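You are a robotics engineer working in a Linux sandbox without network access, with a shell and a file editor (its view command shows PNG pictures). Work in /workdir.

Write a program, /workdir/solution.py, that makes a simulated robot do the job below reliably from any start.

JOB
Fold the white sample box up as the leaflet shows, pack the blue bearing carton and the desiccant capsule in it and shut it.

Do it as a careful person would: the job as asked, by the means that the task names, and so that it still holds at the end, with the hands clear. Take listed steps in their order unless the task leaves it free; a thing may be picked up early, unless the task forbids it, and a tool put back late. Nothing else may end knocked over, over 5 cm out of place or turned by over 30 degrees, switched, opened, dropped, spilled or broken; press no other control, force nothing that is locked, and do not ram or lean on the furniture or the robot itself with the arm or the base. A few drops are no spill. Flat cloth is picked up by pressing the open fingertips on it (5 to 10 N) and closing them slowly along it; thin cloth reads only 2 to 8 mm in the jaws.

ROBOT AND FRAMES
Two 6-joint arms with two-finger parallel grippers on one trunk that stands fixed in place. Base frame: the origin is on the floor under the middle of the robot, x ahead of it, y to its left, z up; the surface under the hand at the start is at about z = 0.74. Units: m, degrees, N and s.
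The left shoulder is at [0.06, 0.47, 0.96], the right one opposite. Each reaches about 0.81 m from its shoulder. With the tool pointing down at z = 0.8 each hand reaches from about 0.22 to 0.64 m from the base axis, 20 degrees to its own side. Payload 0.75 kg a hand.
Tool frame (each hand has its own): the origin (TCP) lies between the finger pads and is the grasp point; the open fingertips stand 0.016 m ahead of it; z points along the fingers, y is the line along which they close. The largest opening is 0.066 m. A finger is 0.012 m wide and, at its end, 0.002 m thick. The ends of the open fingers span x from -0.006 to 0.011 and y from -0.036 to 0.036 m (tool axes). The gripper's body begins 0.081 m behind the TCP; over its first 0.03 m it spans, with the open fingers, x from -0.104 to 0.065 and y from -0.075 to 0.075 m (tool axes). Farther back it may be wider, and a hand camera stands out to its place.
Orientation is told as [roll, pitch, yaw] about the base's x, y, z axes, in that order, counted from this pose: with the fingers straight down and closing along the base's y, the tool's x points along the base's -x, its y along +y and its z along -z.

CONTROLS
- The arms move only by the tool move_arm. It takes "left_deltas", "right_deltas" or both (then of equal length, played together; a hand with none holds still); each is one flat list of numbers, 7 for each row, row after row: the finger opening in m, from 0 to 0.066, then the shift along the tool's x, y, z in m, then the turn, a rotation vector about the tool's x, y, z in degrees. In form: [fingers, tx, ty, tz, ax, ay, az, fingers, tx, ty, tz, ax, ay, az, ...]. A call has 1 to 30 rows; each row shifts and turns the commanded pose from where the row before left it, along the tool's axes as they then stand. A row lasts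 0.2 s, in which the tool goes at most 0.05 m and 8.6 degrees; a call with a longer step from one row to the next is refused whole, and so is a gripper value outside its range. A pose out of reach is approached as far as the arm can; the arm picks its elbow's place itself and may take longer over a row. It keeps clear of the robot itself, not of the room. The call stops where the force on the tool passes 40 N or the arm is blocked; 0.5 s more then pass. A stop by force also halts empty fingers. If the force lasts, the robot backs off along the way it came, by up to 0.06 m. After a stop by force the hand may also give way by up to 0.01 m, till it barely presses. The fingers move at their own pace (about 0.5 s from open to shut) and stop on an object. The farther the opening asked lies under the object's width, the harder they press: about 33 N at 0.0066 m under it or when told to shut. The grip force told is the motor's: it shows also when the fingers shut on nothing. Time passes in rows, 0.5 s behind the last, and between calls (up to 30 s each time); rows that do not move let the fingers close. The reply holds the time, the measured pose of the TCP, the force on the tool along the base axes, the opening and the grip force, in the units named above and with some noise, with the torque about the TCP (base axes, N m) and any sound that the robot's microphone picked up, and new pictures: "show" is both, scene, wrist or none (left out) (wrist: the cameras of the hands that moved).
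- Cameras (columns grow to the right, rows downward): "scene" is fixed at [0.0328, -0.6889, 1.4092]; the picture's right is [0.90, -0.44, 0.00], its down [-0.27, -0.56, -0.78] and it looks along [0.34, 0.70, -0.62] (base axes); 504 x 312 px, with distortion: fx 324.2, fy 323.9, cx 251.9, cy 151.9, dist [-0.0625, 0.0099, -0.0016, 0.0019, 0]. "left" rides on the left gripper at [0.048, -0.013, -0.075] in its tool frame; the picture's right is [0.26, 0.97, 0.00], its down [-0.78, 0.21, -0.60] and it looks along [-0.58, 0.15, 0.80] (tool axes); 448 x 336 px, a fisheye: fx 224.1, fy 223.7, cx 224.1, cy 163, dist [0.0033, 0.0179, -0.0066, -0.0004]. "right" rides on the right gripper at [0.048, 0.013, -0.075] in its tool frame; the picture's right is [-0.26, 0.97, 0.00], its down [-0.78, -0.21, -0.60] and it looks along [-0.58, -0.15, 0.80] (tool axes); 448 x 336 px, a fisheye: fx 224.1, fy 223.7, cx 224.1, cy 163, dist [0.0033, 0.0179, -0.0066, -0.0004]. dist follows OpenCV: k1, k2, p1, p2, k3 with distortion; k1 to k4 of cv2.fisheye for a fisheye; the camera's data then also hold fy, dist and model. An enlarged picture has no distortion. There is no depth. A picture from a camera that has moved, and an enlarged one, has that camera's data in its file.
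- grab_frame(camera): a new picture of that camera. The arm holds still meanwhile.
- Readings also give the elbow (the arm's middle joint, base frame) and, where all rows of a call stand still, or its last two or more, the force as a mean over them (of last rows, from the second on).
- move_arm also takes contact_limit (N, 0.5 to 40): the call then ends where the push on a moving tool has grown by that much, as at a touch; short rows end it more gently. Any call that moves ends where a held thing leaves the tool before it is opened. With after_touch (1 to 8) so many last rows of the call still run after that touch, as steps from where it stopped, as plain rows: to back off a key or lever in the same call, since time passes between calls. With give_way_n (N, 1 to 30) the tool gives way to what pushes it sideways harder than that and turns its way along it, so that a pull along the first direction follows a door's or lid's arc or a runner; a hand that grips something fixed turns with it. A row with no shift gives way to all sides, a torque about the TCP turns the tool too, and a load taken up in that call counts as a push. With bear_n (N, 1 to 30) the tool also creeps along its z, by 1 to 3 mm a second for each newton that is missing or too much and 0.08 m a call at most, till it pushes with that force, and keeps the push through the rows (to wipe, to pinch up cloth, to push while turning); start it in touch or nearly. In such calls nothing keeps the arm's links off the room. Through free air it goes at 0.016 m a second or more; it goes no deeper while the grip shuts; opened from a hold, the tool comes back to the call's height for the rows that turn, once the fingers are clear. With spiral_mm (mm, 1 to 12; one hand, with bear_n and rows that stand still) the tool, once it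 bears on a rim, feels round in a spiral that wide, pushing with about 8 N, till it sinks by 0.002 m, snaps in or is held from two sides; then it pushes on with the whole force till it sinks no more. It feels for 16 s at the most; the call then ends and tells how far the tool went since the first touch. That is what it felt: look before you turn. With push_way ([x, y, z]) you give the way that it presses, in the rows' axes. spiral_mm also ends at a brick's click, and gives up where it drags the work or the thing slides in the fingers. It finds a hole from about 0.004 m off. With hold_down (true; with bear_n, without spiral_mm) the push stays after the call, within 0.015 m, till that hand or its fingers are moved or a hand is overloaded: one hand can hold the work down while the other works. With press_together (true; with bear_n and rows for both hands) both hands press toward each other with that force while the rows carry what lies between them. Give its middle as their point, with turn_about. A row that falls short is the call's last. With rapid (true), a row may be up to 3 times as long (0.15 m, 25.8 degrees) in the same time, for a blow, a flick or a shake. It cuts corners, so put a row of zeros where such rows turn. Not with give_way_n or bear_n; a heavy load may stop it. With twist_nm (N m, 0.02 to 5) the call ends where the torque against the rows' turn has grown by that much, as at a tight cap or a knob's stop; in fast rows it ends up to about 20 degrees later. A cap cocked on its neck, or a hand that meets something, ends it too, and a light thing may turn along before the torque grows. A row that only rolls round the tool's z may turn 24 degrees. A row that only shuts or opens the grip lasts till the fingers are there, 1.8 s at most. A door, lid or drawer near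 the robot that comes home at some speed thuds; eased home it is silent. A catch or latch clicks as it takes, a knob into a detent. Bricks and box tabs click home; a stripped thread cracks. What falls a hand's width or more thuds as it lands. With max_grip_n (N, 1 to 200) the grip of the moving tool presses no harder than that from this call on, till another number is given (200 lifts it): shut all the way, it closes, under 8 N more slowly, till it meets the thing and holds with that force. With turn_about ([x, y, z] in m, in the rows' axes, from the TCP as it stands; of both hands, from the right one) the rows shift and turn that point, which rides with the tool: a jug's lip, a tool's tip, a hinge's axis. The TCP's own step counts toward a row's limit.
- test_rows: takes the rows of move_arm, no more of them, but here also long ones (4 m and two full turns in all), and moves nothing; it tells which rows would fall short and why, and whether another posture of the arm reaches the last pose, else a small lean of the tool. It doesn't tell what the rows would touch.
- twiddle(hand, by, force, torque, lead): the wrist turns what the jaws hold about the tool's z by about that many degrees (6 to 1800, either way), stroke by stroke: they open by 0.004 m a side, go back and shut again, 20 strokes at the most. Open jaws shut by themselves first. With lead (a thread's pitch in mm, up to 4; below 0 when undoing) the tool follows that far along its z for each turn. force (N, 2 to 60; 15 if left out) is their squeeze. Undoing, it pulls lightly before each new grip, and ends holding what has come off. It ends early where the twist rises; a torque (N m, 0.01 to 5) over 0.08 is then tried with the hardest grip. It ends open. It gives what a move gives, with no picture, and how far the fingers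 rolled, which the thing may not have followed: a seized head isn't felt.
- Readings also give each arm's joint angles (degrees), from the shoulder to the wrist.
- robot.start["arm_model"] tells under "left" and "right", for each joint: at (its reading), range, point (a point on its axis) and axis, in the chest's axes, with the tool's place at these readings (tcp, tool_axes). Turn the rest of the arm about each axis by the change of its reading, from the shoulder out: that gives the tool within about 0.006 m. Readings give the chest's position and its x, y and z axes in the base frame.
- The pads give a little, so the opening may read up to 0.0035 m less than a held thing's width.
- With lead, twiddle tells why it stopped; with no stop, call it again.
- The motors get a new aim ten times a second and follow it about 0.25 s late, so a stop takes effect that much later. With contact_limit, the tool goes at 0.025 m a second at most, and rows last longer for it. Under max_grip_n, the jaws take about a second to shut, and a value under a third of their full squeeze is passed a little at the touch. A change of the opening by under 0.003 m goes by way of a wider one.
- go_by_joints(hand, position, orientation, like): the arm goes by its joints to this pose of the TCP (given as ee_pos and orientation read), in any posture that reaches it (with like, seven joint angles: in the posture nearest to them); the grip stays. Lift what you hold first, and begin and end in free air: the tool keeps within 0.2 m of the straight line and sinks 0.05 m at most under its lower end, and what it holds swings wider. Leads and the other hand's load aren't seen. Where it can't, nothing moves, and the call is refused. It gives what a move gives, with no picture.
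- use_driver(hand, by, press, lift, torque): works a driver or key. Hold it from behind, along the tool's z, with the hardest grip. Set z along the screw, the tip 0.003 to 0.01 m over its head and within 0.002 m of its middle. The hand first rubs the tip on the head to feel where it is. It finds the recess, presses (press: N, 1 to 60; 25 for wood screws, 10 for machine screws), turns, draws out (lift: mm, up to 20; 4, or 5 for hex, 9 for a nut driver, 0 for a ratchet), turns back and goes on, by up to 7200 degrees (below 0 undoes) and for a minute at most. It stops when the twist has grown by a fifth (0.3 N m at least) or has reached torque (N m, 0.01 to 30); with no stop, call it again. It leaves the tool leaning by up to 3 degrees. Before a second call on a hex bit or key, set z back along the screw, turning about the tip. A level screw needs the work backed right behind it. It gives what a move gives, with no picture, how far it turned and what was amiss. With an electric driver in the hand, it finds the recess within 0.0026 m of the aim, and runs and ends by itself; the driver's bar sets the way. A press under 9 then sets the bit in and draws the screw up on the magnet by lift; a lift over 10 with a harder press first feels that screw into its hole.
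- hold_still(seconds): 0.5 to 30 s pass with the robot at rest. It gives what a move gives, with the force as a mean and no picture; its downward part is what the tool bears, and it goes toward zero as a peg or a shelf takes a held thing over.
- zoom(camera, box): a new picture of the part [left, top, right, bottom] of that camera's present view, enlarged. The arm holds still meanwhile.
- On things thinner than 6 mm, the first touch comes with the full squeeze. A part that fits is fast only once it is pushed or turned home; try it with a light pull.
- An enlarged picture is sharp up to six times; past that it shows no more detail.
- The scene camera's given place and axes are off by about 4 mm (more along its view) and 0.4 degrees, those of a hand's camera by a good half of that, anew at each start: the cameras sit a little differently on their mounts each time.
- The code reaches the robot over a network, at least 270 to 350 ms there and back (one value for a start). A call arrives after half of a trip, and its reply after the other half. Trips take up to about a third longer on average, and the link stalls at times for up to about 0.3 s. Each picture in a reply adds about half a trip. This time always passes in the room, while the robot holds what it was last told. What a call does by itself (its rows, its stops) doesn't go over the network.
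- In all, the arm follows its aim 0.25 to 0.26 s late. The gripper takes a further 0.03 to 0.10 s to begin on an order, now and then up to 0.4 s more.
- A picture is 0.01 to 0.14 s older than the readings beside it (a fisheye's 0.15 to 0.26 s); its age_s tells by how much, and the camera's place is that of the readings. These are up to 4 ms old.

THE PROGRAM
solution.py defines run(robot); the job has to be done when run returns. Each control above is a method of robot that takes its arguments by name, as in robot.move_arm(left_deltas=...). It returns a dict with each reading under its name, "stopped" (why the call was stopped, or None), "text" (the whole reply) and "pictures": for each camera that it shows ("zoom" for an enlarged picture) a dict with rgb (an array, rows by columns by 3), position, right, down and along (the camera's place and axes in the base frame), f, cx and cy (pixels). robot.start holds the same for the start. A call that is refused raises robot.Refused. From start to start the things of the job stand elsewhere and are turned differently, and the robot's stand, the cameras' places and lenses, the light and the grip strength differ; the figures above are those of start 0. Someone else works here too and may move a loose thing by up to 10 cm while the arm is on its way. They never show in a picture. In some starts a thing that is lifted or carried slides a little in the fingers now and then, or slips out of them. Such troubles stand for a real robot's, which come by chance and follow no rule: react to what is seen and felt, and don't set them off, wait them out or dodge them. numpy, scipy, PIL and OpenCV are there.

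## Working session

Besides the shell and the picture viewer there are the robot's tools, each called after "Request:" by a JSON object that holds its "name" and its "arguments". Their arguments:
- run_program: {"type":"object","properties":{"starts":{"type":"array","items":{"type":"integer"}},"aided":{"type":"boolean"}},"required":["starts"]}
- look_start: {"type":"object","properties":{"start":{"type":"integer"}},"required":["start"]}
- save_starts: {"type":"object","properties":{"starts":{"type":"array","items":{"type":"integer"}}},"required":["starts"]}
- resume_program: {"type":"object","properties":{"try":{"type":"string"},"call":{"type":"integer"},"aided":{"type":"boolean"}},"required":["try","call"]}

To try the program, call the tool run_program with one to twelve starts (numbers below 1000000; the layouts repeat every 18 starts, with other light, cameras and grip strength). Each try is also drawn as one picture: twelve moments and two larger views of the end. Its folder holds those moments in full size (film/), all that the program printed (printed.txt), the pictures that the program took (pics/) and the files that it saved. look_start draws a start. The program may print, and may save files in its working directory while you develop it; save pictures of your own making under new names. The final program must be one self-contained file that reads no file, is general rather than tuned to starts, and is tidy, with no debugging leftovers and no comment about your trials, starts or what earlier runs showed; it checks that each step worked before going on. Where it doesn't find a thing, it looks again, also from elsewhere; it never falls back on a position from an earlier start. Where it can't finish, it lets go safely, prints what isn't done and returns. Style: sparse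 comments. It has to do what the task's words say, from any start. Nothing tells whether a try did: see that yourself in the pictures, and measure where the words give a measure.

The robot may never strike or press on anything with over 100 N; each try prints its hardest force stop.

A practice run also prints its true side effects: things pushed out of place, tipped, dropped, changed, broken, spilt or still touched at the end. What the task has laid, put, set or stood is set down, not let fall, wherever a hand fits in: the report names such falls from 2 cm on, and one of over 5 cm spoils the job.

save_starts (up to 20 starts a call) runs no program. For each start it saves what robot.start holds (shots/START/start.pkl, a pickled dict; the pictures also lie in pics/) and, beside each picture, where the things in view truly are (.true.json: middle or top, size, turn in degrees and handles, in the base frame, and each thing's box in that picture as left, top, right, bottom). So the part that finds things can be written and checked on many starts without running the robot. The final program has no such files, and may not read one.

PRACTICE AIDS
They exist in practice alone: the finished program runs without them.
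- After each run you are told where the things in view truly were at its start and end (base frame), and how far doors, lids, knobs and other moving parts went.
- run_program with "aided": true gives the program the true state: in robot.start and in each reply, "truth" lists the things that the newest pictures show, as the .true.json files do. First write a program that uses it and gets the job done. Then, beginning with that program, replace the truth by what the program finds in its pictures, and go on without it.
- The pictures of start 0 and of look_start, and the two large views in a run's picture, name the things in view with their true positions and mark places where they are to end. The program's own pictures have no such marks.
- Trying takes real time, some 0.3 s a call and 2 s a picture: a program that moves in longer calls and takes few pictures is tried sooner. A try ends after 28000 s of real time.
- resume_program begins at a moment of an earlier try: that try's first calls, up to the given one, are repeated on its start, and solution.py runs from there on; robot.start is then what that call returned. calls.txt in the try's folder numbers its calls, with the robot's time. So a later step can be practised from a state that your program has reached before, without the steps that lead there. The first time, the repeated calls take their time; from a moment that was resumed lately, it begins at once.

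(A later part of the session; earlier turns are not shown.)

```bash
cd /workdir && cat src/10_kin.py src/20_model.py src/35_hand.py src/40_robot.py
```

```text
"""Fold the sample box as its leaflet shows, pack the carton and the capsule, and shut it."""
import copy
import re

import cv2
import numpy as np
from scipy.ndimage import map_coordinates
from scipy.spatial.transform import Rotation as Rot

MM = 0.001
DEG = np.pi / 180
TABLE = 0.74
OPEN = 0.066
HANDS = ("left", "right")
TIP = np.array([3.8, 0, 16.0]) * MM
EX, EY, EZ = np.eye(3)


class Trouble(Exception):
    pass


# ---------------------------------------------------------------- geometry

def vec(*v):
    return np.array(v, float)


def unit(v):
    return np.asarray(v, float) / (np.linalg.norm(v) + 1e-12)


def rx(a):
    c, s = np.cos(a), np.sin(a)
    return np.array([[1, 0, 0], [0, c, -s], [0, s, c]])


def ry(a):
    c, s = np.cos(a), np.sin(a)
    return np.array([[c, 0, s], [0, 1, 0], [-s, 0, c]])


def rz(a):
    c, s = np.cos(a), np.sin(a)
    return np.array([[c, -s, 0], [s, c, 0], [0, 0, 1]])


def rotation(v):
    return cv2.Rodrigues(np.asarray(v, float))[0]


def rotvec(R):
    return Rot.from_matrix(R).as_rotvec()


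def wrap(a, period=2 * np.pi):
    return (a + period / 2) % period - period / 2


DOWN = np.diag([-1.0, 1.0, -1.0])


def aim(yaw, lean_x=0.0, lean_y=0.0):
    """Tool axes: turned by yaw, the fingers then swung toward +x and +y (all in degrees)."""
    return rotation(vec(lean_y, -lean_x, 0) * DEG) @ rz(yaw * DEG) @ DOWN


# ---------------------------------------------------------------- arm kinematics

UPPER, FORE, WRIST = np.hypot(0.06, 0.3), 0.3, 0.2
UPPER_BEND = np.arctan2(0.06, 0.3)
LINK_TO_TOOL = np.array([[0, 0, 1.0], [0, 1, 0], [-1, 0, 0]])
SHOULDER = {"left": vec(0.06, 0.47, 0.96), "right": vec(0.06, -0.47, 0.96)}
JOINT_RANGE = np.array([[-170, 170], [-100, 66], [17, 174], [-170, 170], [6, 122], [-170, 170]]) * DEG


def forward(hand, q):
    """TCP, tool axes, and the axis and a point of each joint."""
    A = rz(q[0])
    shoulder = SHOULDER[hand]
    elbow = shoulder + (A @ ry(q[1] + UPPER_BEND))[:, 2] * UPPER
    B = A @ ry(q[1] + q[2] - np.pi / 2)
    wrist = elbow + B[:, 0] * FORE
    C = B @ rx(q[3])
    D = C @ ry(q[4])
    axes = np.array([A[:, 2], A[:, 1], A[:, 1], B[:, 0], C[:, 1], D[:, 0]])
    points = np.array([shoulder, shoulder, elbow, wrist, wrist, wrist])
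    return wrist + D[:, 0] * WRIST, D @ rx(q[5]) @ LINK_TO_TOOL, axes, points


def inverse(hand, p, R):
    """Joint angles with the elbow up; the arm is stretched toward a pose that is too far."""
    d = p - R[:, 2] * WRIST - SHOULDER[hand]
    heading, out = np.arctan2(d[1], d[0]), np.hypot(d[0], d[1])
    span = np.clip(np.hypot(out, d[2]), 0.05, UPPER + FORE - 1e-6)
    lift = np.arctan2(out, d[2]) - np.arccos((UPPER ** 2 + span ** 2 - FORE ** 2) / (2 * UPPER * span)) - UPPER_BEND
    bend = np.pi - np.arccos((UPPER ** 2 + FORE ** 2 - span ** 2) / (2 * UPPER * FORE)) + UPPER_BEND
    M = (rz(heading) @ ry(lift + bend - np.pi / 2)).T @ R @ LINK_TO_TOOL.T
    return vec(heading, lift, bend, np.arctan2(M[1, 0], -M[2, 0]), np.arccos(np.clip(M[0, 0], -1, 1)),
               np.arctan2(M[0, 1], M[0, 2]))


def in_range(q):
    return bool(np.all(q >= JOINT_RANGE[:, 0]) and np.all(q <= JOINT_RANGE[:, 1]))


# ---------------------------------------------------------------- the blank
# Box frame: origin on the table under the middle of the floor panel, y toward the rolled front wall,
# x toward the "far" side wall. Outlines are in mm, anticlockwise.

HALF = 1.4 * MM


def mirrored(points):
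    return [(-x, y) for x, y in points[::-1]]


def both_halves(points):
    return points + mirrored(points)


def make_panels():
    """name: (parent, point on the hinge, hinge axis, outline)"""
    panels = {
        "floor": (None, (0, 0), (1, 0), both_halves([(76.5, -81.6), (76.5, 81.6)])),
        "front": ("floor", (0, 81.6), (1, 0), both_halves([(76.5, 81.6), (77.8, 87.7), (77.8, 131.7), (73.6, 131.7)])),
        "top": ("front", (0, 130.7), (1, 0), both_halves([(73.6, 131.7), (73.5, 137.4)])),
        "inner": ("top", (0, 137.4), (1, 0), both_halves(
            [(73.5, 137.4), (70.7, 185.9), (59.7, 185.9), (57.5, 188.9), (26.6, 188.9), (24.2, 185.9)])),
        "back": ("floor", (0, -81.6), (-1, 0), both_halves([(72.4, -131.2), (76.2, -131.2), (76.2, -81.6)])),
        "lid": ("back", (0, -130.7), (-1, 0), both_halves(
            [(67, -284.6), (72.4, -284.6), (72.4, -277.5), (72.4, -137.5), (72.4, -131.2)])),
        "flap": ("lid", (0, -283.6), (-1, 0), both_halves([(55.1, -324.7), (67, -284.6)])),
    }
    for side, s in (("far", 1), ("near", -1)):
        flip = list if s > 0 else mirrored
        panels[side] = ("floor", (76.5 * s, 0), (0, -s), flip(
            [(76.5, -79), (80.2, -79), (123.3, -79), (125.2, -79), (125.2, 79), (123.3, 79), (80.2, 79), (76.5, 79)]))
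        panels[side + " front ear"] = (side, (0, 78.2), (1, 0), flip(
            [(80.2, 79), (123.3, 79), (123.3, 119.5), (113.4, 139.3), (80.2, 139.3)]))
        panels[side + " back ear"] = (side, (0, -78.2), (-1, 0), flip(
            [(80.2, -134.2), (113.3, -134.2), (123.3, -114.3), (123.3, -79), (80.2, -79)]))
        panels[side + " wing"] = ("lid", (71.9 * s, 0), (0, -s), flip(
            [(72.4, -277.5), (112.6, -261), (112.6, -181.8), (104.9, -166.2), (96.7, -153.5), (88, -144),
             (80, -138.7), (72.4, -137.5)]))
    return {name: (parent, vec(*pivot, 0) * MM, vec(*axis, 0), np.array(outline) * MM)
            for name, (parent, pivot, axis, outline) in panels.items()}


PANELS = make_panels()
NAMES = list(PANELS)
HINGES = NAMES[1:]
SLOTS = [np.array([(a, 73.7), (a, 78.7), (b, 78.7), (b, 73.7)]) * MM for a, b in ((23.5, 60.6), (-60.6, -23.5))]


def within(outline, p):
    return cv2.pointPolygonTest((outline / MM).astype(np.float32), (float(p[0] / MM), float(p[1] / MM)), False) > 0


def sample_edges(step=4 * MM):
    """Points along all outlines: panel, place, outward normal, and the panel across a crease (-1 at a cut)."""
    found = []
    for k, name in enumerate(NAMES):
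        for outline in [PANELS[name][3]] + (SLOTS if name == "floor" else []):
            for a, b in zip(outline, np.roll(outline, -1, 0)):
                length = np.linalg.norm(b - a)
                if length < 7 * MM:
                    continue
                along = (b - a) / length
                out = vec(along[1], -along[0])
                n = max(1, int((length - 3 * MM) / step))
                for s in (np.arange(n) + 0.5) / n * (length - 3 * MM) + 1.5 * MM:
                    p = a + s * along
                    across = [j for j, m in enumerate(NAMES) if j != k and within(PANELS[m][3], p + out * 0.6 * MM)]
                    found.append((k, [*p, 0], [*out, 0], across[0] if across else -1))
    return [np.array(column) for column in zip(*found)]


EDGE_PANEL, EDGE_POINT, EDGE_OUT, EDGE_ACROSS = sample_edges()


class Box:
    """Place of the box on the table and the angle of each crease (degrees)."""

    def __init__(self, x=0.0, y=0.0, yaw=0.0, angles=None):
        self.x, self.y, self.yaw = x, y, yaw
        self.angles = dict.fromkeys(HINGES, 0.0) | (angles or {})

    def copy(self, angles=None):
        return Box(self.x, self.y, self.yaw, self.angles | (angles or {}))

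    @property
    def R(self):
        return rz(self.yaw)

    def at(self, x, y, z):
        """A point given in mm in the box frame, in the base frame."""
        return vec(self.x, self.y, TABLE) + self.R @ vec(x, y, z) * MM

    def local(self, p):
        return self.R.T @ (p - vec(self.x, self.y, TABLE)) / MM

    def frames(self):
        """For each panel, what carries a point of the flat blank's mid-plane to the base frame."""
        frames = {"floor": (self.R, vec(self.x, self.y, TABLE + HALF))}
        for name in HINGES:
            parent, pivot, axis, _ = PANELS[name]
            R, t = frames[parent]
            turn = rotation(axis * self.angles[name] * DEG)
            frames[name] = (R @ turn, t + R @ (pivot - turn @ pivot))
        return frames


# ---------------------------------------------------------------- the shape of the arms

def block(x0, x1, y0, y1, z0, z1):
    return np.array([(x, y, z) for x in (x0, x1) for y in (y0, y1) for z in (z0, z1)], float)


FINGER = np.array([(x, y, z) for z, xs, ys in ((16, (-1, 8.8), (0, 2.5)), (-41, (-24, 24), (4, 25)),
                                               (-51, (-25, 25), (4.5, 25.5))) for x in xs for y in ys])
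FINGER_ROOT = block(-20, 20, 5, 25.5, -81, -51)
BODY = [np.r_[block(-20, 20, -76, 76, -104, -76), block(-34, 34, -20, 20, -104, -98)],
        block(-24, 24, -22, 22, -160, -104),
        block(-24, 24, -32, 32, -225, -160),
        np.r_[block(-107, -100, -22, 22, -122, -95), block(-70, -62, -22, 22, -138, -113)],
        block(-70, -24, -12, 12, -138, -122)]
LENS = block(38, 64, -13, 13, -92, -66)


def hand_parts(hand, gap):
    """Convex pieces of a hand in its tool frame; the first two are the fingers."""
    sides = [(part + EY * gap / MM / 2) * vec(1, s, 1) for part in (FINGER, FINGER_ROOT) for s in (1, -1)]
    return [part * MM for part in sides + BODY + [LENS + EY * (13 if hand == "right" else -13)]]


def arm_parts(hand, q, gap):
    p, R, axes, points = forward(hand, q)
    parts = [part @ R.T + p for part in hand_parts(hand, gap)]
    for a, b in ((points[2], points[3]), (points[1], points[2])):
        along = unit(b - a)
        frame = np.array([along, axes[1], np.cross(along, axes[1])])
        parts.append(block(-0.03, np.linalg.norm(b - a) + 0.02, -0.04, 0.04, -0.035, 0.035) @ frame + a)
    return parts


# ---------------------------------------------------------------- moving the arms

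PLAY = vec(0.08, 0.7, 0.45, 0.15, 0.25, 0.22) * DEG
SAG = vec(0, 0.28, 0.08, 0.25, 0, -0.05) * DEG
STIFFNESS = vec(45, 230, 200, 12, 37, 10)


class Pose:
    """Where the point between the fingertips is to be, the tool's axes, the opening and the push (N)."""

    def __init__(self, p, R, gap, force=(0, 0, 0)):
        self.p, self.R, self.gap, self.force = np.array(p, float), R, gap, np.array(force, float)

    def but(self, **changes):
        return Pose(**(vars(self) | changes))

    def shifted(self, d):
        return self.but(p=self.p + d)

    def toward(self, other, t):
        return Pose(self.p + (other.p - self.p) * t, rotation(rotvec(other.R @ self.R.T) * t) @ self.R,
                    other.gap, self.force + (other.force - self.force) * t)


class Arm:
    """Turns true poses into rows, allowing for the readings' offsets and the joints' play and softness."""

    def __init__(self, hand, calibration, reply):
        self.hand, self.calibration = hand, calibration
        self.read(reply)
        self.sag = SAG.copy()
        self.resync()

    def read(self, reply):
        h = self.hand
        self.told = (np.array(reply[h + "_ee_pos"]),
                     Rot.from_euler("xyz", reply[h + "_orientation"], degrees=True).as_matrix() @ DOWN)
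        self.q = inverse(h, *self.told)
        self.gap, self.force = reply[h + "_finger_gap"], np.array(reply[h + "_ft_force"])

    def resync(self, commanded=None):
        self.commanded = commanded or self.told
        self.lag = np.zeros(6)
        self.wanted = self.q
        self.goal = self.pose

    @property
    def pose(self):
        p, R = forward(self.hand, self.q + self.calibration.offsets(self.hand))[:2]
        return Pose(p + R @ TIP, R, self.gap)

    def joints(self, pose):
        return inverse(self.hand, pose.p - pose.R @ TIP, pose.R) - self.calibration.offsets(self.hand)

    def reaches(self, pose):
        return in_range(self.joints(pose))

    def row(self, pose):
        q = self.joints(pose)
        self.lag = np.clip(self.lag + 3 * (q - self.wanted), -PLAY, PLAY)
        _, _, axes, points = forward(self.hand, q)
        give = np.cross(axes, pose.p - points) @ pose.force / STIFFNESS
        p, R = forward(self.hand, q + self.lag - self.sag + give)[:2]
        p0, R0 = self.commanded
        shift, turn = R0.T @ (p - p0), rotvec(R0.T @ R)
        scale = min(1.0, 0.048 / (np.linalg.norm(shift) + 1e-9), 8.4 * DEG / (np.linalg.norm(turn) + 1e-9))
        shift, turn = shift * scale, turn * scale
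        self.commanded, self.wanted, self.goal = (p0 + R0 @ shift, R0 @ rotation(turn)), q, pose
        return [float(v) for v in (np.clip(pose.gap, 0, OPEN), *shift, *turn / DEG)]

    def learn(self):
        """After a move through free air: takes up a share of what the joints fell short by."""
        self.sag += 0.4 * np.clip(self.q - self.wanted, -0.6 * DEG, 0.6 * DEG)


class Rig:
    def __init__(self, robot):
        self.robot = robot
        self.calibration = Calibration()
        self.arms = {h: Arm(h, self.calibration, robot.start) for h in HANDS}
        self.left, self.right = self.arms["left"], self.arms["right"]

    def take(self, reply):
        for arm in self.arms.values():
            arm.read(reply)
        return reply

    def move(self, step=30.0, turn=7.0, rest=0, free=False, grip=None, carrying=False, **paths):
        """Takes each named hand through its poses, by at most step mm and turn degrees a row."""
        paths = {h: path if isinstance(path, list) else [path] for h, path in paths.items()}
        plan, last = [], {h: self.arms[h].goal for h in paths}
        for k in range(max(map(len, paths.values()))):
            legs = {h: (last[h], path[min(k, len(path) - 1)]) for h, path in paths.items()}
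            n = int(np.ceil(max(max(np.linalg.norm(b.p - a.p) / MM / step, np.linalg.norm(b.force - a.force) / 4,
                                    np.linalg.norm(rotvec(b.R @ a.R.T)) / DEG / turn, 0.5)
                                for a, b in legs.values()) - 1e-6))
            plan += [{h: a.toward(b, (i + 1) / n) for h, (a, b) in legs.items()} for i in range(n)]
            last = plan[-1]
        plan += [last] * rest
        for poses in plan:
            for h, pose in poses.items():
                if not self.arms[h].reaches(pose):
                    raise Trouble(f"the {h} hand cannot reach {pose.p.round(3)}")
        while plan:
            plan = plan[self.play(plan[:30], grip, carrying):]
        if free:
            for h in paths:
                self.arms[h].learn()

    def play(self, plan, grip, carrying):
        """One call to the robot; gives the number of rows that were done."""
        goals = {h: arm.goal for h, arm in self.arms.items()}
        call = {h + "_deltas": sum((self.arms[h].row(poses[h]) for poses in plan), []) for h in plan[0]}
        reply = self.take(self.robot.move_arm(**call, **({"max_grip_n": grip} if grip else {})))
        stopped = reply["stopped"]
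        if stopped:
            for arm in self.arms.values():
                arm.resync()
            if carrying or "left the tool" not in stopped:
                raise Trouble(stopped)
            # Card that eases off the fingers counts as a lost hold, and the stop takes the push off both hands.
            row = re.search(r"row (\d+)", stopped)
            done = int(np.clip(int(row[1]), 1, len(plan))) if row else len(plan)
            self.move(step=5, **(goals | plan[done - 1]))
            return done
        for h in plan[0]:
            if f"{h} hand out of reach" in reply["text"]:
                self.arms[h].resync(forward(h, self.arms[h].q - self.arms[h].sag)[:2])
                raise Trouble(f"the {h} hand fell short")
        return len(plan)

    def view(self, camera, picture=None):
        view = View(picture or self.robot.grab_frame(camera=camera)["pictures"][camera])
        if camera in HANDS:
            view.hand, view.q = camera, self.arms[camera].q
        return self.calibration.place(view)
```

```bash
cd /workdir && cat src/30_cam.py; cat my/dev.py; cat my/mock.py; cat my/e2.py my/e3.py; cat my/log.sh my/l2.sh; cat build.py
```

```text
# ---------------------------------------------------------------- cameras

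class View:
    """A picture with its lens and the camera's pose (columns of R: right, down, along)."""

    def __init__(self, picture):
        self.rgb = np.asarray(picture["rgb"])
        self.size = vec(self.rgb.shape[1], self.rgb.shape[0])
        self.focal = vec(picture["f"], picture.get("fy", picture["f"]))
        self.centre = vec(picture["cx"], picture["cy"])
        self.model, self.dist = picture.get("model"), picture.get("dist")
        self.told_p = np.array(picture["position"], float)
        self.told_R = Rot.from_matrix(np.array([picture[k] for k in ("right", "down", "along")]).T).as_matrix()
        self.p, self.R = self.told_p, self.told_R
        self.hand = self.q = None
        self.white = cv2.GaussianBlur(self.rgb.min(2).astype(np.float32), (0, 0), 0.6)

    def lens(self, c):
        x, y, z = c[..., 0], c[..., 1], c[..., 2]
        if self.model == "fisheye":
            r = np.hypot(x, y) + 1e-12
            t = np.minimum(np.arctan2(r, z), 1.5)
            k, t2 = self.dist, t * t
            s = t * (1 + t2 * (k[0] + t2 * (k[1] + t2 * (k[2] + t2 * k[3])))) / r
            a, b = x * s, y * s
        else:
            z = np.maximum(z, 1e-3)
            a, b = x / z, y / z
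            if self.dist is not None:
                k1, k2, p1, p2, k3 = self.dist
                r2 = np.minimum(a * a + b * b, 2.0)
                g = 1 + r2 * (k1 + r2 * (k2 + r2 * k3))
                a, b = (a * g + 2 * p1 * a * b + p2 * (r2 + 2 * a * a),
                        b * g + p1 * (r2 + 2 * b * b) + 2 * p2 * a * b)
        return np.stack([a, b], -1) * self.focal + self.centre

    def project(self, points):
        return self.lens((points - self.p) @ self.R)

    def rays(self, pixels):
        d = (np.asarray(pixels, float).reshape(-1, 2) - self.centre) / self.focal
        if self.model == "fisheye":
            r = np.hypot(d[:, 0], d[:, 1]) + 1e-12
            t, k = r.copy(), self.dist
            for _ in range(8):
                t2 = t * t
                t = r / (1 + t2 * (k[0] + t2 * (k[1] + t2 * (k[2] + t2 * k[3]))))
            c = np.c_[d * (np.sin(t) / r)[:, None], np.cos(t)]
        else:
            if self.dist is not None:
                d = cv2.undistortPoints(d[:, None], np.eye(3), np.asarray(self.dist, float))[:, 0]
            c = np.c_[d, np.ones(len(d))]
        return c @ self.R.T

    def on_plane(self, pixels, z):
        d = self.rays(pixels)
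        return self.p + d * ((z - self.p[2]) / np.minimum(d[:, 2], -1e-3))[:, None]

    def shows(self, pixels, margin=3):
        ok = np.all((pixels > margin) & (pixels < self.size - 1 - margin), -1)
        if self.model == "fisheye":
            ok &= np.linalg.norm((pixels - self.centre) / self.focal, axis=-1) < 1.03
        return ok

    def sample(self, pixels, image=None):
        image = self.white if image is None else image
        return map_coordinates(image, [pixels[..., 1], pixels[..., 0]], order=1, mode="nearest")


def image_normals(view, points, along, outward):
    pixels = view.project(points)
    t = view.project(points + along * 1e-4) - pixels
    n = np.stack([t[:, 1], -t[:, 0]], 1) / (np.linalg.norm(t, axis=1)[:, None] + 1e-12)
    return pixels, n * np.where(((view.project(points + outward * 1e-4) - pixels) * n).sum(1) < 0, -1, 1)[:, None]


def steepest_fall(view, pixels, normals, reach):
    """Along each normal: offset of the steepest fall in whiteness, and the values before and behind it."""
    steps = np.arange(-reach - 3, reach + 3.01, 0.5)
    line = pixels[:, None] + steps[None, :, None] * normals[:, None]
    value = view.sample(line)
    fall = value[:, :-4] - value[:, 4:]
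    i, k = np.arange(len(pixels)), fall[:, 4:-4].argmax(1) + 4
    a, b, c = fall[i, k - 1], fall[i, k], fall[i, k + 1]
    offset = steps[k + 2] + 0.5 * np.clip(0.5 * (a - c) / np.minimum(a - 2 * b + c, -1e-6), -1, 1)
    ok = view.shows(line[:, 0]) & view.shows(line[:, -1]) & (b >= a) & (b >= c)
    return offset, value[i, k - 1], value[i, k + 7], b * ok


def jacobian(f, x, steps):
    base = f(x)
    return base, np.stack([(f(x + np.eye(len(x))[k] * s) - base) / s for k, s in enumerate(steps)], -1)


def flat_outline(box):
    cut = EDGE_ACROSS < 0
    R, t = box.frames()["floor"]
    return (EDGE_POINT[cut] + EZ * HALF) @ R.T + t, EDGE_OUT[cut] @ R.T


def outline_score(view, white, inner, outer):
    """How well bright card inside and darker table outside bear out an outline, given in camera axes."""
    a, b = view.lens(inner), view.lens(outer)
    ok = view.shows(a) & view.shows(b)
    a, b = [np.clip(np.rint(u), 0, view.size - 1).astype(int) for u in (a, b)]
    card, table = white[a[..., 1], a[..., 0]], white[b[..., 1], b[..., 0]]
    return (np.clip(card - table, -20, 40) * (ok & (table > 0.25 * card))).sum(-1)


def locate_camera(view, box, spread):
    """Moves the view's pose onto the flat blank's outline; gives the information matrix of the fit, or None."""
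    points, out = flat_outline(box)
    white = cv2.GaussianBlur(view.white, (0, 0), 1.5)
    inner, outer = [(points[::4] + out[::4] * d - view.p) @ view.R for d in (-6 * MM, 6 * MM)]
    grid, rolls = np.arange(-spread, spread + 0.1, 0.6), np.arange(-spread, spread + 0.1, 2.0)
    turns = Rot.from_rotvec(np.stack(np.meshgrid(grid, grid, rolls), -1).reshape(-1, 3) * DEG).as_matrix()
    view.R = view.R @ turns[outline_score(view, white, inner @ turns, outer @ turns).argmax()]
    p0, R0 = view.p, view.R
    weak = np.diag(1 / vec(*[0.03] * 3, *[0.2] * 3) ** 2)
    for reach in (8, 6, 4, 3, 2, 2, 2):
        pixels, normals = image_normals(view, points, np.cross(EZ, out), out)
        offset, card, table, fall = steepest_fall(view, pixels, normals, reach)
        ok = (fall > 12) & (table > 0.22 * card) & (card > 110)
        if ok.sum() < 80:
            return None
        P, n = points[ok], normals[ok]
        _, J = jacobian(lambda x: (view.lens((P - view.p - x[:3]) @ rotation(x[3:]) @ view.R) * n).sum(1),
                        np.zeros(6), [1e-5] * 6)
        x, r = np.zeros(6), offset[ok]
        drift = np.r_[view.p - p0, rotvec(view.R @ R0.T)]
        for _ in range(6):
            w = 1 / (1 + ((r - J @ x) / max(0.4, reach / 5)) ** 2)
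            info = (J.T * w) @ J
            x = np.linalg.solve(info + weak, (J.T * w) @ r - weak @ drift)
        view.p, view.R = view.p + x[:3], rotation(x[3:]) @ view.R
    return info if (np.abs(r - J @ x) < 0.6).sum() > max(80, 0.7 * len(r)) else None


def finger_outline(gap):
    """Points on the outline of the fingers' ends as the hand's camera sees it: place, direction, outward side."""
    lines = (((-0.8, 0, 16), (1, 0, 0), (0, -1, 0), np.linspace(2, 7.7, 8)),
             ((-0.8, 0, 16), (-0.352, 0.094, -1), (-1, -1, 0), np.linspace(3, 20, 10)),
             ((8.9, 2.7, 16), (0.205, 0.417, -1), (1, 0, 1), np.linspace(3, 20, 10)))
    found = [(((vec(*a) + vec(*d) * t) * MM + EY * gap / 2) * m, unit(d) * m, unit(out) * m)
             for m in (vec(1, 1, 1), vec(1, -1, 1)) for a, d, out, ts in lines for t in ts]
    return [np.array(column) for column in zip(*found)]


def locate_fingers(view):
    """Where the point between the open fingertips lies in the axes of the hand's camera, or None."""
    p, R = forward(view.hand, view.q)[:2]
    eye = copy.copy(view)
    eye.p, eye.R = R.T @ (view.told_p - p), R.T @ view.told_R
    eye.white = 255 - cv2.GaussianBlur(view.rgb.max(2).astype(np.float32), (0, 0), 0.6)
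    points, along, out = finger_outline(OPEN)
    normals = image_normals(eye, points, along, out)[1]
    grid = np.stack(np.meshgrid(*[np.arange(-9, 9.1) * MM] * 3), -1).reshape(-1, 3)
    u = eye.lens((points - eye.p - grid[:, None]) @ eye.R)
    eye.p = eye.p + grid[np.clip(eye.sample(u - 2 * normals) - eye.sample(u + 2 * normals), -10, 40).sum(1).argmax()]
    for reach in (3, 2, 2):
        offset, _, _, fall = steepest_fall(eye, eye.project(points), normals, reach)
        _, J = jacobian(lambda x: (eye.lens((points - eye.p - x) @ eye.R) * normals).sum(1), np.zeros(3), [1e-5] * 3)
        w = (fall > 15) / (1 + (offset / reach * 2) ** 2)
        eye.p = eye.p + np.linalg.solve((J.T * w) @ J + np.eye(3), (J.T * w) @ offset)
    return (TIP - eye.p) @ eye.R if ((fall > 15) & (np.abs(offset) < 0.6)).sum() >= 46 else None


class Calibration:
    """Offsets of the joints' readings and of the cameras' mounts, fitted to sightings of the flat blank."""

    ARM_PRIOR = np.r_[vec(1.5, 1, 1, 3, 2.5, 3) * DEG, [2.5 * MM] * 3, [0.3 * DEG] * 3]
    PRIOR = np.r_[ARM_PRIOR, ARM_PRIOR, [7 * MM] * 3, [0.5 * DEG] * 3]
    FLOOR = np.diag(np.r_[[0.3 * MM] * 3, [0.04 * DEG] * 3] ** 2)

    def __init__(self):
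        self.x = np.zeros(30)
        self.sightings, self.tips = [], []

    def part(self, hand, x=None):
        x = self.x if x is None else x
        return {"left": x[:12], "right": x[12:24], None: x[24:]}[hand]

    def offsets(self, hand):
        return self.part(hand)[:6]

    def camera(self, view, x=None):
        c = self.part(view.hand, x)
        if view.hand is None:
            return view.told_p + c[:3], rotation(c[3:]) @ view.told_R
        p0, R0 = forward(view.hand, view.q)[:2]
        p, R = forward(view.hand, view.q + c[:6])[:2]
        return p + R @ (R0.T @ (view.told_p - p0) + c[6:9]), R @ rotation(c[9:]) @ R0.T @ view.told_R

    def place(self, view):
        view.p, view.R = self.camera(view)
        return view

    def add(self, view, box, info):
        """Takes in a camera pose found against the box, and corrects the offsets and the box."""
        weight = np.linalg.cholesky(np.linalg.inv(np.linalg.inv(info + np.eye(6)) * 0.5 ** 2 + self.FLOOR)).T
        turn = np.kron(np.eye(2), box.R)
        self.sightings.append((view, box.local(view.p) * MM, box.R.T @ view.R, weight @ turn))
        tip = locate_fingers(view) if view.hand else None
        if tip is not None:
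            self.tips.append((view, tip))
        x = np.r_[self.x, box.x, box.y, box.yaw]
        for _ in range(3):
            r, J = jacobian(self.misfit, x, [1e-6] * 33)
            x = x - np.linalg.lstsq(J, r, rcond=None)[0]
        self.x, (box.x, box.y, box.yaw) = x[:30], x[30:]
        return np.abs(self.misfit(x)[-6:]).max()

    def misfit(self, x):
        box, out = Box(*x[30:]), [x[:30] / self.PRIOR]
        for view, tip in self.tips:
            p, R = self.camera(view, x[:30])
            tcp, axes = forward(view.hand, view.q + self.part(view.hand, x[:30])[:6])[:2]
            out.append(((tcp + axes @ TIP - p) @ R - tip) / (0.5 * MM))
        for view, seen_p, seen_R, weight in self.sightings:
            p, R = self.camera(view, x[:30])
            turn = cv2.Rodrigues(box.R.T @ R @ seen_R.T)[0][:, 0]
            out.append(weight @ np.r_[box.local(p) * MM - seen_p, turn])
        return np.concatenate(out)


# dev helpers (appended by build.py in practice only)
import pickle, os, glob, time, sys
np.set_printoptions(suppress=True, precision=3, linewidth=200)
TRUTH={'front':'front wall','top':'wall top','inner':'inner wall','back':'back wall','lid':'lid','flap':'lid flap','far':'left side','near':'right side','far front ear':'left front ear','near front ear':'right front ear','far back ear':'left back ear','near back ear':'right back ear','far wing':'left lid wing','near wing':'right lid wing'}
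SHORT={'front':'F','top':'T','inner':'I','back':'B','lid':'L','flap':'Fl','far':'far','near':'near','far front ear':'fFE','near front ear':'nFE','far back ear':'fBE','near back ear':'nBE','far wing':'fW','near wing':'nW'}
class Spy:
    def __init__(s, robot, n0=0):
        s.r=robot; s.start=robot.start; s.Refused=robot.Refused; s.n=n0; s.truth={}; s.fresh={}; s.clock=0; s.pics=[]; s.note(robot.start)
    def note(s, r):
        s.clock=r.get('clock',s.clock)
        if r.get('truth'):
            s.fresh={t['name']:t for t in r['truth']}; s.truth.update(s.fresh)
    def __getattr__(s, name):
        f=getattr(s.r,name)
        def g(**k):
            r=f(**k); s.n+=1; s.note(r); s.last=r
            if not MOCK and 'left_ee_pos' in r:
                try:
                    rig=JOB.rig; out=''
                    for h in HANDS:
                        a=copy.copy(rig.arms[h]); a.read(r); b=JOB.box
                        out+=f" |{h[0]}{'*' if h+'_deltas' in k else ' '}{b.local(a.pose.p).round()} e{(b.R.T@(a.pose.p-a.goal.p)/MM).round()} g{a.gap/MM:.0f} F{(b.R.T@a.force).round()}".replace('. ',' ').replace('.]',']').replace('  ',' ')
                    fr=[f.name for f in __import__('traceback').extract_stack()[:-1] if f.filename.endswith('solution.py') and f.name not in('move','play','_mv','run','experiment')]
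                    open('log.txt','a').write(f"{'>'.join(fr[-2:])} {say_truth(s) if s.truth else s.n}{out} {r.get('stopped') or ''}\n")
                    open('text.txt','a').write(f"--- {s.n}\n{r.get('text','')[:1500]}\n")
                except Exception as e: open('log.txt','a').write(f'{s.n} {e!r}\n')
            for key in r:
                if 'sound' in key or 'heard' in key or 'short' in key or 'click' in key: print('   ##',key,r[key] if not isinstance(r[key],dict) else '')
            return r
        return g
def true_box(spy):
    T=spy.truth; b=T['white sample box']; yaw=wrap((b['yaw']-180)*DEG)
    est=[]
    for n,full in TRUTH.items():
        t=spy.fresh.get('white sample box '+full)
        if t and n in('front','back','top','inner','lid','flap','far','near'):
            a=PANELS[n][2]; est.append(wrap(np.arctan2(t['axis'][1],t['axis'][0])-np.arctan2(a[1],a[0])-yaw))
    if est: yaw+=np.clip(np.mean(est),-.5*DEG,.5*DEG)
    return Box(b['centre'][0],b['centre'][1],yaw,{n:T['white sample box '+f]['now'] for n,f in TRUTH.items() if 'white sample box '+f in T})
def say_truth(spy):
    b=true_box(spy); t=spy.truth['white sample box']
    return f"[{spy.n}|{spy.clock:.0f}s] box {b.x:.3f} {b.y:.3f} z{t['centre'][2]:.3f} {b.yaw/DEG:.1f} tilt{t['tilt']} "+' '.join(f"{SHORT[n]}={a:.0f}"+('' if 'white sample box '+TRUTH[n] in spy.fresh else '?') for n,a in b.angles.items() if abs(a)>=1)
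def save(job,name):
    spy=job.rig.robot; job.rig.robot=None
    pickle.dump((spy.n,spy.truth,dump(job)),open(f'ck_{name}.pkl','wb')); job.rig.robot=spy
    print('CHECKPOINT',name,os.path.basename(os.getcwd()),'call',spy.n)
def dump(o,memo=None):
    memo={} if memo is None else memo
    if isinstance(o,(list,tuple)): return type(o)(dump(v,memo) for v in o)
    if isinstance(o,dict): return {k:dump(v,memo) for k,v in o.items()}
    if type(o).__name__ in globals() and hasattr(o,'__dict__') and not callable(o):
        if id(o) not in memo:
            memo[id(o)]=d={'__class__':type(o).__name__}; d.update({k:dump(v,memo) for k,v in vars(o).items() if not(type(o).__name__=='View' and isinstance(v,np.ndarray) and v.size>5000)})
        return memo[id(o)]
    return o
def undump(o,memo):
    if isinstance(o,(list,tuple)): return type(o)(undump(v,memo) for v in o)
    if isinstance(o,dict):
        if '__class__' not in o: return {k:undump(v,memo) for k,v in o.items()}
        if id(o) not in memo:
            c=globals()[o['__class__']]; memo[id(o)]=x=c.__new__(c); x.__dict__.update({k:undump(v,memo) for k,v in o.items() if k!='__class__'})
        return memo[id(o)]
    return o
def load(robot,run,name):
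    here=os.getcwd().split('_')[-1] if 'start' in os.getcwd() else 'start'+os.environ.get('START','*')
    n,truth,d=pickle.load(open(glob.glob(f'/workdir/runs/{run}_{here}/ck_{name}.pkl')[0],'rb'))
    job=undump(d,{}); job.rig.robot=Spy(robot,n); job.rig.robot.truth=truth|job.rig.robot.truth
    return job
def snap(job,label,cams=(),zoom=True):
    spy=job.rig.robot; k=len(spy.pics)
    if zoom:
        v=job.scene; c=job.box.at(0,0,30); u=v.project(c); r=0.21*v.focal[0]/np.linalg.norm(c-v.p)
        b=np.clip([u[0]-r,u[1]-r*.62,u[0]+r,u[1]+r*.62],0,[503,311,503,311])
        p=spy.zoom(camera='scene',box=[int(x) for x in b])['pictures']['zoom']; spy.pics.append((label,p['rgb']))
    for c in cams: spy.pics.append((label,spy.grab_frame(camera=c)['pictures'][c]['rgb']))
def tips(job):
    out=''
    for h,a in job.rig.arms.items():
        out+=f" {h[0]}:{job.box.local(a.pose.p).round(1)} e{(job.box.R.T@(a.pose.p-a.goal.p)/MM).round(1)} g{a.gap/MM:.1f} F{(job.box.R.T@a.force).round()}"
    return out
def sheet(spy,cols=4):
    if not spy.pics: return
    ims=spy.pics[-16:]; rows=(len(ims)+cols-1)//cols; M=np.zeros((rows*313,cols*450,3),np.uint8)
    for k,(l,im) in enumerate(ims):
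        s=min(450/im.shape[1],313/im.shape[0]); im=cv2.resize(im[...,::-1],None,fx=s,fy=s,interpolation=cv2.INTER_AREA)[:313,:450]; r,c=divmod(k,cols)
        M[r*313:r*313+im.shape[0],c*450:c*450+im.shape[1]]=im; cv2.putText(M,l,(c*450+3,r*313+15),0,0.55,(0,0,255),2)
    cv2.imwrite('sheet.png',M); cv2.imwrite('/workdir/my/sheet.png',M)
def run(robot):
    import traceback
    global SPY
    SPY=None
    try: experiment(robot)
    except Exception: print(' < '.join(f'{f.name}:{f.lineno}' for f in traceback.extract_tb(sys.exc_info()[2])[::-1]),repr(sys.exc_info()[1])[:400])
    if SPY: sheet(SPY)
MOCK=False
def resume(robot,run,name):
    global SPY,JOB
    JOB=job=load(robot,run,name); SPY=job.rig.robot
    return job,job.rig,job.box
def finger(p,R,gap,s,force=(0,0,0)):
    return Pose(p-R[:,1]*s*gap/2,R,gap,force)
def fing(job,h):
    a=job.rig.arms[h]; P=a.pose; b=job.box; z=b.R.T@P.R[:,2]
    return f"{h[0]}+{b.local(P.p+P.R[:,1]*a.gap/2).round(1)} -{b.local(P.p-P.R[:,1]*a.gap/2).round(1)} lean{(np.arcsin(z[:2])/DEG).round(1)} g{a.gap/MM:.1f} F{(b.R.T@a.force).round()}"
def close_up(job,label,h,s=0,r=45):
    spy=job.rig.robot; gap=job.rig.arms[h].gap; sy=1 if h=='right' else -1
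    d=TIP+EY*s*gap/2-vec(.048,.013*sy,-.075); c=np.array([[-.26*sy,.97,0],[-.78,-.21*sy,-.6],[-.58,-.15*sy,.8]])@d
    u=c[:2]/np.hypot(*c[:2])*np.arctan2(np.hypot(*c[:2]),c[2])*224+(224,163)
    p=spy.zoom(camera=h,box=[int(x) for x in (u[0]-r,u[1]-r*.7,u[0]+r,u[1]+r*.7)])['pictures']['zoom']; spy.pics.append((label,p['rgb']))
    print(label,say_truth(spy) if spy.truth else '','\n   ',fing(job,h))
def ang(job,*names):
    spy=job.rig.robot
    return ' '.join(f"{SHORT[n]}={spy.truth['white sample box '+TRUTH[n]]['now']}"+('' if 'white sample box '+TRUTH[n] in spy.fresh else '?') for n in names)

def sync(job,*a,**k):
    t=true_box(job.rig.robot); b=job.box; R,d=job.offset; b.x,b.y=(rz(R)@vec(t.x,t.y,0))[:2]+d; b.yaw,b.angles=t.yaw+R,t.angles
Job.look=sync
def note(job,label,cams=None):
    if cams is not None: snap(job,label,[c for c in cams if c!='scene'],'scene' in cams)
    open('log.txt','a').write(f'^{label}\n')
Job.note=note
_move=Job.move
def _mv(job,hand,path,**how):
    job.active=hand; return _move(job,hand,path,**how)
Job.move=_mv
def begin(robot):
    global SPY,JOB
    SPY=spy=Spy(robot); JOB=job=Job(spy); rig=job.rig; job.box=box=true_box(spy); cal=rig.calibration
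    job.scene=rig.view('scene',robot.start['pictures']['scene'])
    def sight(v,spread):
        info=locate_camera(v,box,spread)
        print(None if info is None else round(cal.add(v,box,info),1),end=' ')
    sight(job.scene,2)
    for h,s,o in (('right',-1,'left'),('left',1,'right')):
        job.stand_by(o)
        for i,(x,y,z,yaw,lx,ly) in enumerate([(0.33,0.05,0.9,0,0,20),(0.3,0.1,0.87,50,-10,10),(0.33,0.03,0.87,-30,15,25),(0.36,0.02,0.85,60,-25,25),(0.33,0.1,0.88,20,22,-5)]):
            rig.move(free=True,rest=1,**{h:Pose([x,box.y*.5+s*y,z],aim(-s*yaw,lx,-s*ly),OPEN)})
            sight(rig.view(h),8 if i==0 else 2)
    t=true_box(spy); R=box.yaw-t.yaw; job.offset=(R,vec(box.x,box.y)-(rz(R)@vec(t.x,t.y,0))[:2]); print('\noff',box.x-t.x,box.y-t.y,R/DEG,len(cal.tips))
    return job,rig,box
# kinematic dry run with clearances: python3 my/mock.py START
import sys,pickle,json,runpy,os,inspect,numpy as np,mujoco,cv2
from scipy.spatial.transform import Rotation as Rot
from scipy.spatial import ConvexHull
os.makedirs('/tmp/mock',exist_ok=True); os.chdir('/tmp/mock')
G=runpy.run_path('/workdir/solution.py'); G=G['run'].__globals__; G['MOCK']=True
s=int(sys.argv[1]); os.environ['START']=str(s); H=G['HANDS']; blk=G['block']; LIM=float(os.environ.get('LIM',12))
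parts={}; LX=float(os.environ.get('LX',.52))
for h in H:
    for n,p in zip('f+ f- root+ root- rail motor wrist bracket strut lens'.split(),G['hand_parts'](h,0)): parts[h[0]+':'+n]=p
    parts[h[0]+':fore']=blk(-.03,.32,-.04,.04,-.035,.035)
for n in G['NAMES']: o=G['PANELS'][n][3]; parts['b:'+n]=np.r_[np.c_[o,0*o[:,0]-.0014],np.c_[o,0*o[:,0]+.0014]]
parts['w:plate']=blk(-.1,.18,-.7,.7,.80,.833); parts['w:table']=blk(.17,1,-.8,.8,.6,.74)
parts['w:leaflet']=np.array([(x,y,z) for y in(-.4,.15) for x,z in((LX,.74),(LX+.193,.74),(LX+.13,1.005))])
xml='<mujoco><asset>'+''.join(f'<mesh name="{n}" vertex="{" ".join(map(str,p.ravel()))}"/>' for n,p in parts.items())+'</asset><worldbody>'+''.join(f'<body mocap="true"><geom type="mesh" mesh="{n}"/></body>' for n in parts)+'</worldbody></mujoco>'
M=mujoco.MjModel.from_xml_string(xml); D=mujoco.MjData(M); N=list(parts); ID={n:i for i,n in enumerate(N)}; PL={n:(np.eye(3),np.zeros(3)) for n in N}
def put(n,R,p): PL[n]=(R,p); D.mocap_pos[ID[n]]=p; D.mocap_quat[ID[n]]=np.roll(Rot.from_matrix(R).as_quat(),1)
def place(job,gaps):
    for h in H:
        q=job.rig.arms[h].q+job.rig.calibration.offsets(h); p,R,ax,pt=G['forward'](h,q)
        for n in N:
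            if n[0]==h[0] and n[2:]!='fore': put(n,R,p+R[:,1]*gaps[h]/2*{'+':1,'-':-1}.get(n[-1],0))
        a=G['unit'](pt[3]-pt[2]); put(h[0]+':fore',np.array([a,ax[1],np.cross(a,ax[1])]).T,pt[2])
    if job.box:
        for n,(R,t) in job.box.frames().items(): put('b:'+n,R,t)
    mujoco.mj_kinematics(M,D)
def pairs(hs):
    L=[n for n in N if n[0]=='l']; R=[n for n in N if n[0]=='r']; B=[n for n in N if n[0]=='b']; A=[n for n in L+R if n[0] in [h[0] for h in hs]]; body=[n for n in A if n[2:] not in('f+','f-')]
    return {'hands':[(a,b) for a in L for b in R],'plate':[(a,'w:plate') for a in A],'leaflet':[(a,'w:leaflet') for a in A],'table':[(a,'w:table') for a in body],'box':[(a,b) for a in body for b in B]}
def dist(a,b):
    i,j=ID[a],ID[b]
    if np.linalg.norm(D.geom_xpos[i]-D.geom_xpos[j])>M.geom_rbound[i]+M.geom_rbound[j]+.03: return 30
    d=mujoco.mj_geomDistance(M,D,i,j,.03,None)*1000
    return 30 if d==0 else d
PICS=[]
def draw(job,label):
    ims=[]; c=job.box.at(0,-30,70)
    for az,el in ((180,8),(125,35)):
        d=G['rz'](np.radians(az-180))@np.array([np.cos(np.radians(el)),0,-np.sin(np.radians(el))]); r=G['unit'](np.cross(d,[0,0,1])); V=np.array([r,np.cross(d,r),d]); F=[]
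        for n in N:
            if n[0]=='w' or n[2:]=='fore': continue
            R,p=PL[n]; P=(parts[n]@R.T+p-c)@V.T; hl=ConvexHull(P)
            for t,e in zip(hl.simplices,hl.equations):
                if e[2]<0: F.append((P[t,2].mean()+.2*(n=='b:floor'),P[t,:2],np.array({'l':(200,120,60),'r':(60,120,200),'b':(235,235,235)}[n[0]])*(.45+.55*abs(e[:3]@[.3,.6,.74]))))
        im=np.full((260,400,3),255,np.uint8)
        for _,P,col in sorted(F,key=lambda f:-f[0]): cv2.fillConvexPoly(im,np.rint((P*800+(200,160))*8).astype(np.int32),col.tolist(),cv2.LINE_AA,3)
        cv2.putText(im,label,(3,14),0,.5,(0,0,255),1); ims.append(im)
    PICS.append(np.hstack(ims))
def caller():
    return '<'.join(f'{f.function}:{f.lineno}' for f in inspect.stack(0)[2:] if f.filename.endswith('solution.py') and f.function not in('move','play','_mv','g','run','experiment'))
class Mock:
    class Refused(Exception): pass
    def __init__(m):
        m.start=pickle.load(open(f'/workdir/shots/{s}/start.pkl','rb'))
        m.truth=list({t['name']:t for c in ['scene','left','right'] for t in json.load(open(f'/workdir/shots/{s}/pics/000_{c}.true.json'))['things']}.values())
        m.start['truth']=m.truth; m.r={k:v for k,v in m.start.items() if k!='pictures'}; m.r['stopped']=None; m.r['text']=''
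        m.P={h:(np.array(m.r[h+'_ee_pos']),Rot.from_euler('xyz',m.r[h+'_orientation'],degrees=True).as_matrix()@G['DOWN']) for h in H}
    def set(m,h,p,R):
        m.P[h]=p,R; m.r[h+'_ee_pos']=p; m.r[h+'_orientation']=Rot.from_matrix(R@G['DOWN']).as_euler('xyz',degrees=True)
    def move_arm(m,**k):
        hs=[h for h in H if h+'_deltas' in k]; rows={h:np.reshape(k[h+'_deltas'],(-1,7)) for h in hs}; job=G['JOB']; best={}; PP=pairs(hs); jump=0; lim=99
        for i in range(len(rows[hs[0]])):
            for h in hs:
                p,R=m.P[h]; row=rows[h][i]; m.set(h,p+R@row[1:4],R@G['rotation'](np.radians(row[4:]))); m.r[h+'_finger_gap']=row[0]
                a=job.rig.arms[h]; q0=a.q; a.read(m.r); jump=max(jump,np.abs(a.q-q0).max()); J=G['JOINT_RANGE']; mg=np.degrees(np.minimum(a.q-J[:,0],J[:,1]-a.q))
                if mg.min()<best.get('joint',(LIM*.7,))[0]: best['joint']=(mg.min(),h,f'q{mg.argmin()+1}')
            place(job,{h:m.r[h+'_finger_gap'] for h in H})
            for key,pp in PP.items():
                d=min((dist(a,b),a,b) for a,b in pp)
                if d[0]<best.get(key,(LIM,))[0]: best[key]=d
        if jump>.3: best['jump']=(np.degrees(jump),'','')
        if best: print('  !',caller(),' '.join(f'{k}={v[0]:.0f}({v[1]} {v[2]})' for k,v in best.items()))
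        m.r['clock']+=len(rows[hs[0]])*.2+.85
        return dict(m.r)
    def hold_still(m,seconds): return dict(m.r)
    def grab_frame(m,camera): return {'pictures':{camera:m.start['pictures'][camera]}}
    def zoom(m,camera,box): return {'pictures':{'zoom':m.start['pictures'][camera]}}
m=Mock()
G['locate_camera']=lambda *a:None
G['sheet']=lambda *a:None
for k in('PLAY','SAG'): G[k]=np.zeros(6)
G['STIFFNESS']=np.full(6,1e9)
if 'load' in G:
    ld=G['load']
    def load(robot,*a):
        tr=m.start.pop('truth'); m.r.pop('truth'); job=ld(robot,*a)
        for h,arm in job.rig.arms.items():
            arm.sag=np.zeros(6); arm.lag=np.zeros(6); arm.commanded=G['forward'](h,arm.wanted)[:2]; m.set(h,*arm.commanded); m.r[h+'_finger_gap']=arm.goal.gap; arm.read(m.r)
        return job
    G['load']=load
G['Arm'].learn=lambda s:None
G['Job'].note=lambda job,label,*a,**k:draw(job,label)
G['Job'].look=lambda job,*a,**k:None
G['run'](m)
print('clock',round(m.r['clock']))
if PICS:
    PICS=PICS[-12:]; PICS+=[PICS[0]*0+255]*(len(PICS)%2); cv2.imwrite('/workdir/my/mock.png',np.vstack([np.hstack(PICS[k:k+2]) for k in range(0,len(PICS),2)]))
def experiment(robot):
    job,rig,box=resume(robot,'058','creased'); job.look()
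    for name in ('far','near'):
        if name=='near': job.drag(0.372,-0.07,0); job.look()
        job.raise_side(name); job.look()
        assert job.box.angles[name]>70
    job.drag(0.345,-0.07,0); job.look()
    save(job,'far')
    job.go('left',job.at((0,120,90),aim(90,0,-15)))
    job.hold('right',job.at((0,-45,3),aim(0,0,30),force=(0,0,-HOLD)))
    for name in SIDES:
        job.fold_ear('left',name,'front'); job.look()
    for name in ('near','far'):
        job.straighten_side('left',name,35); job.look()
    save(job,'straight')
    job.prise_front(); job.look()
    job.raise_front(); job.note('front',['scene']); job.look()
    save(job,'front')
    if job.box.angles['front']<30: return
    job.roll_front()
    save(job,'roll')
def experiment(robot):
    job,rig,box=resume(robot,'073','flap'); job.look()
    job.lower_lid(); job.look()
    save(job,'low')
    job.tuck_flap(); job.look()
    job.press_lid()
    rig.robot.hold_still(seconds=10)
#!/bin/bash
# compact log of the newest (or given) run
d=${2:-$(ls -d runs/* | tail -1)}
grep -v '>go \[' $d/log.txt | tr '\n' '~' | sed 's/~\^/ ^/g' | tr '~' '\n' | tail -${1:-30} | sed -E 's/ z0\.74[0-3]//; s/ tilt0//; s/ [fn]BE=-?[01]\?? / /g; s/ [fn]BE=-?[01]\?? / /g; s/\[ +/[/g; s/  +/ /g; s/ \|[lr] \[[^|]*F\[([^]]*)\]//; s/box 0//; s/\|[0-9]+s\]/]/' | cut -c1-220
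#!/bin/bash
my/log.sh ${1:-30} $2 | sed -E 's/ F=(88|89|90) T=(88|89|90) I=(88|89|90|91)//; s/ [fn]FE=(89|90)\??//g; s/ (far|near)=(88|89|90)\??//g'
import sys,glob
s=''.join(open(f).read() for f in sorted(glob.glob('/workdir/src/*.py')))
if len(sys.argv)>1:
    s+='\n'+open('/workdir/my/dev.py').read()+'\n'+open(sys.argv[1]).read()
open('/workdir/solution.py','w').write(s.rstrip()+'\n')
compile(s,'solution.py','exec')
```

```bash
cd /workdir && python3 build.py my/e3.py && LIM=8 LX=.4925 python3 my/mock.py 3
```

```text
  ! lower_lid:958 box=-25(r:rail b:flap)
  ! lower_lid:961 box=-17(r:rail b:lid)
CHECKPOINT low mock call 216
  ! tuck_flap:970 box=3(r:rail b:lid)
clock 42
```

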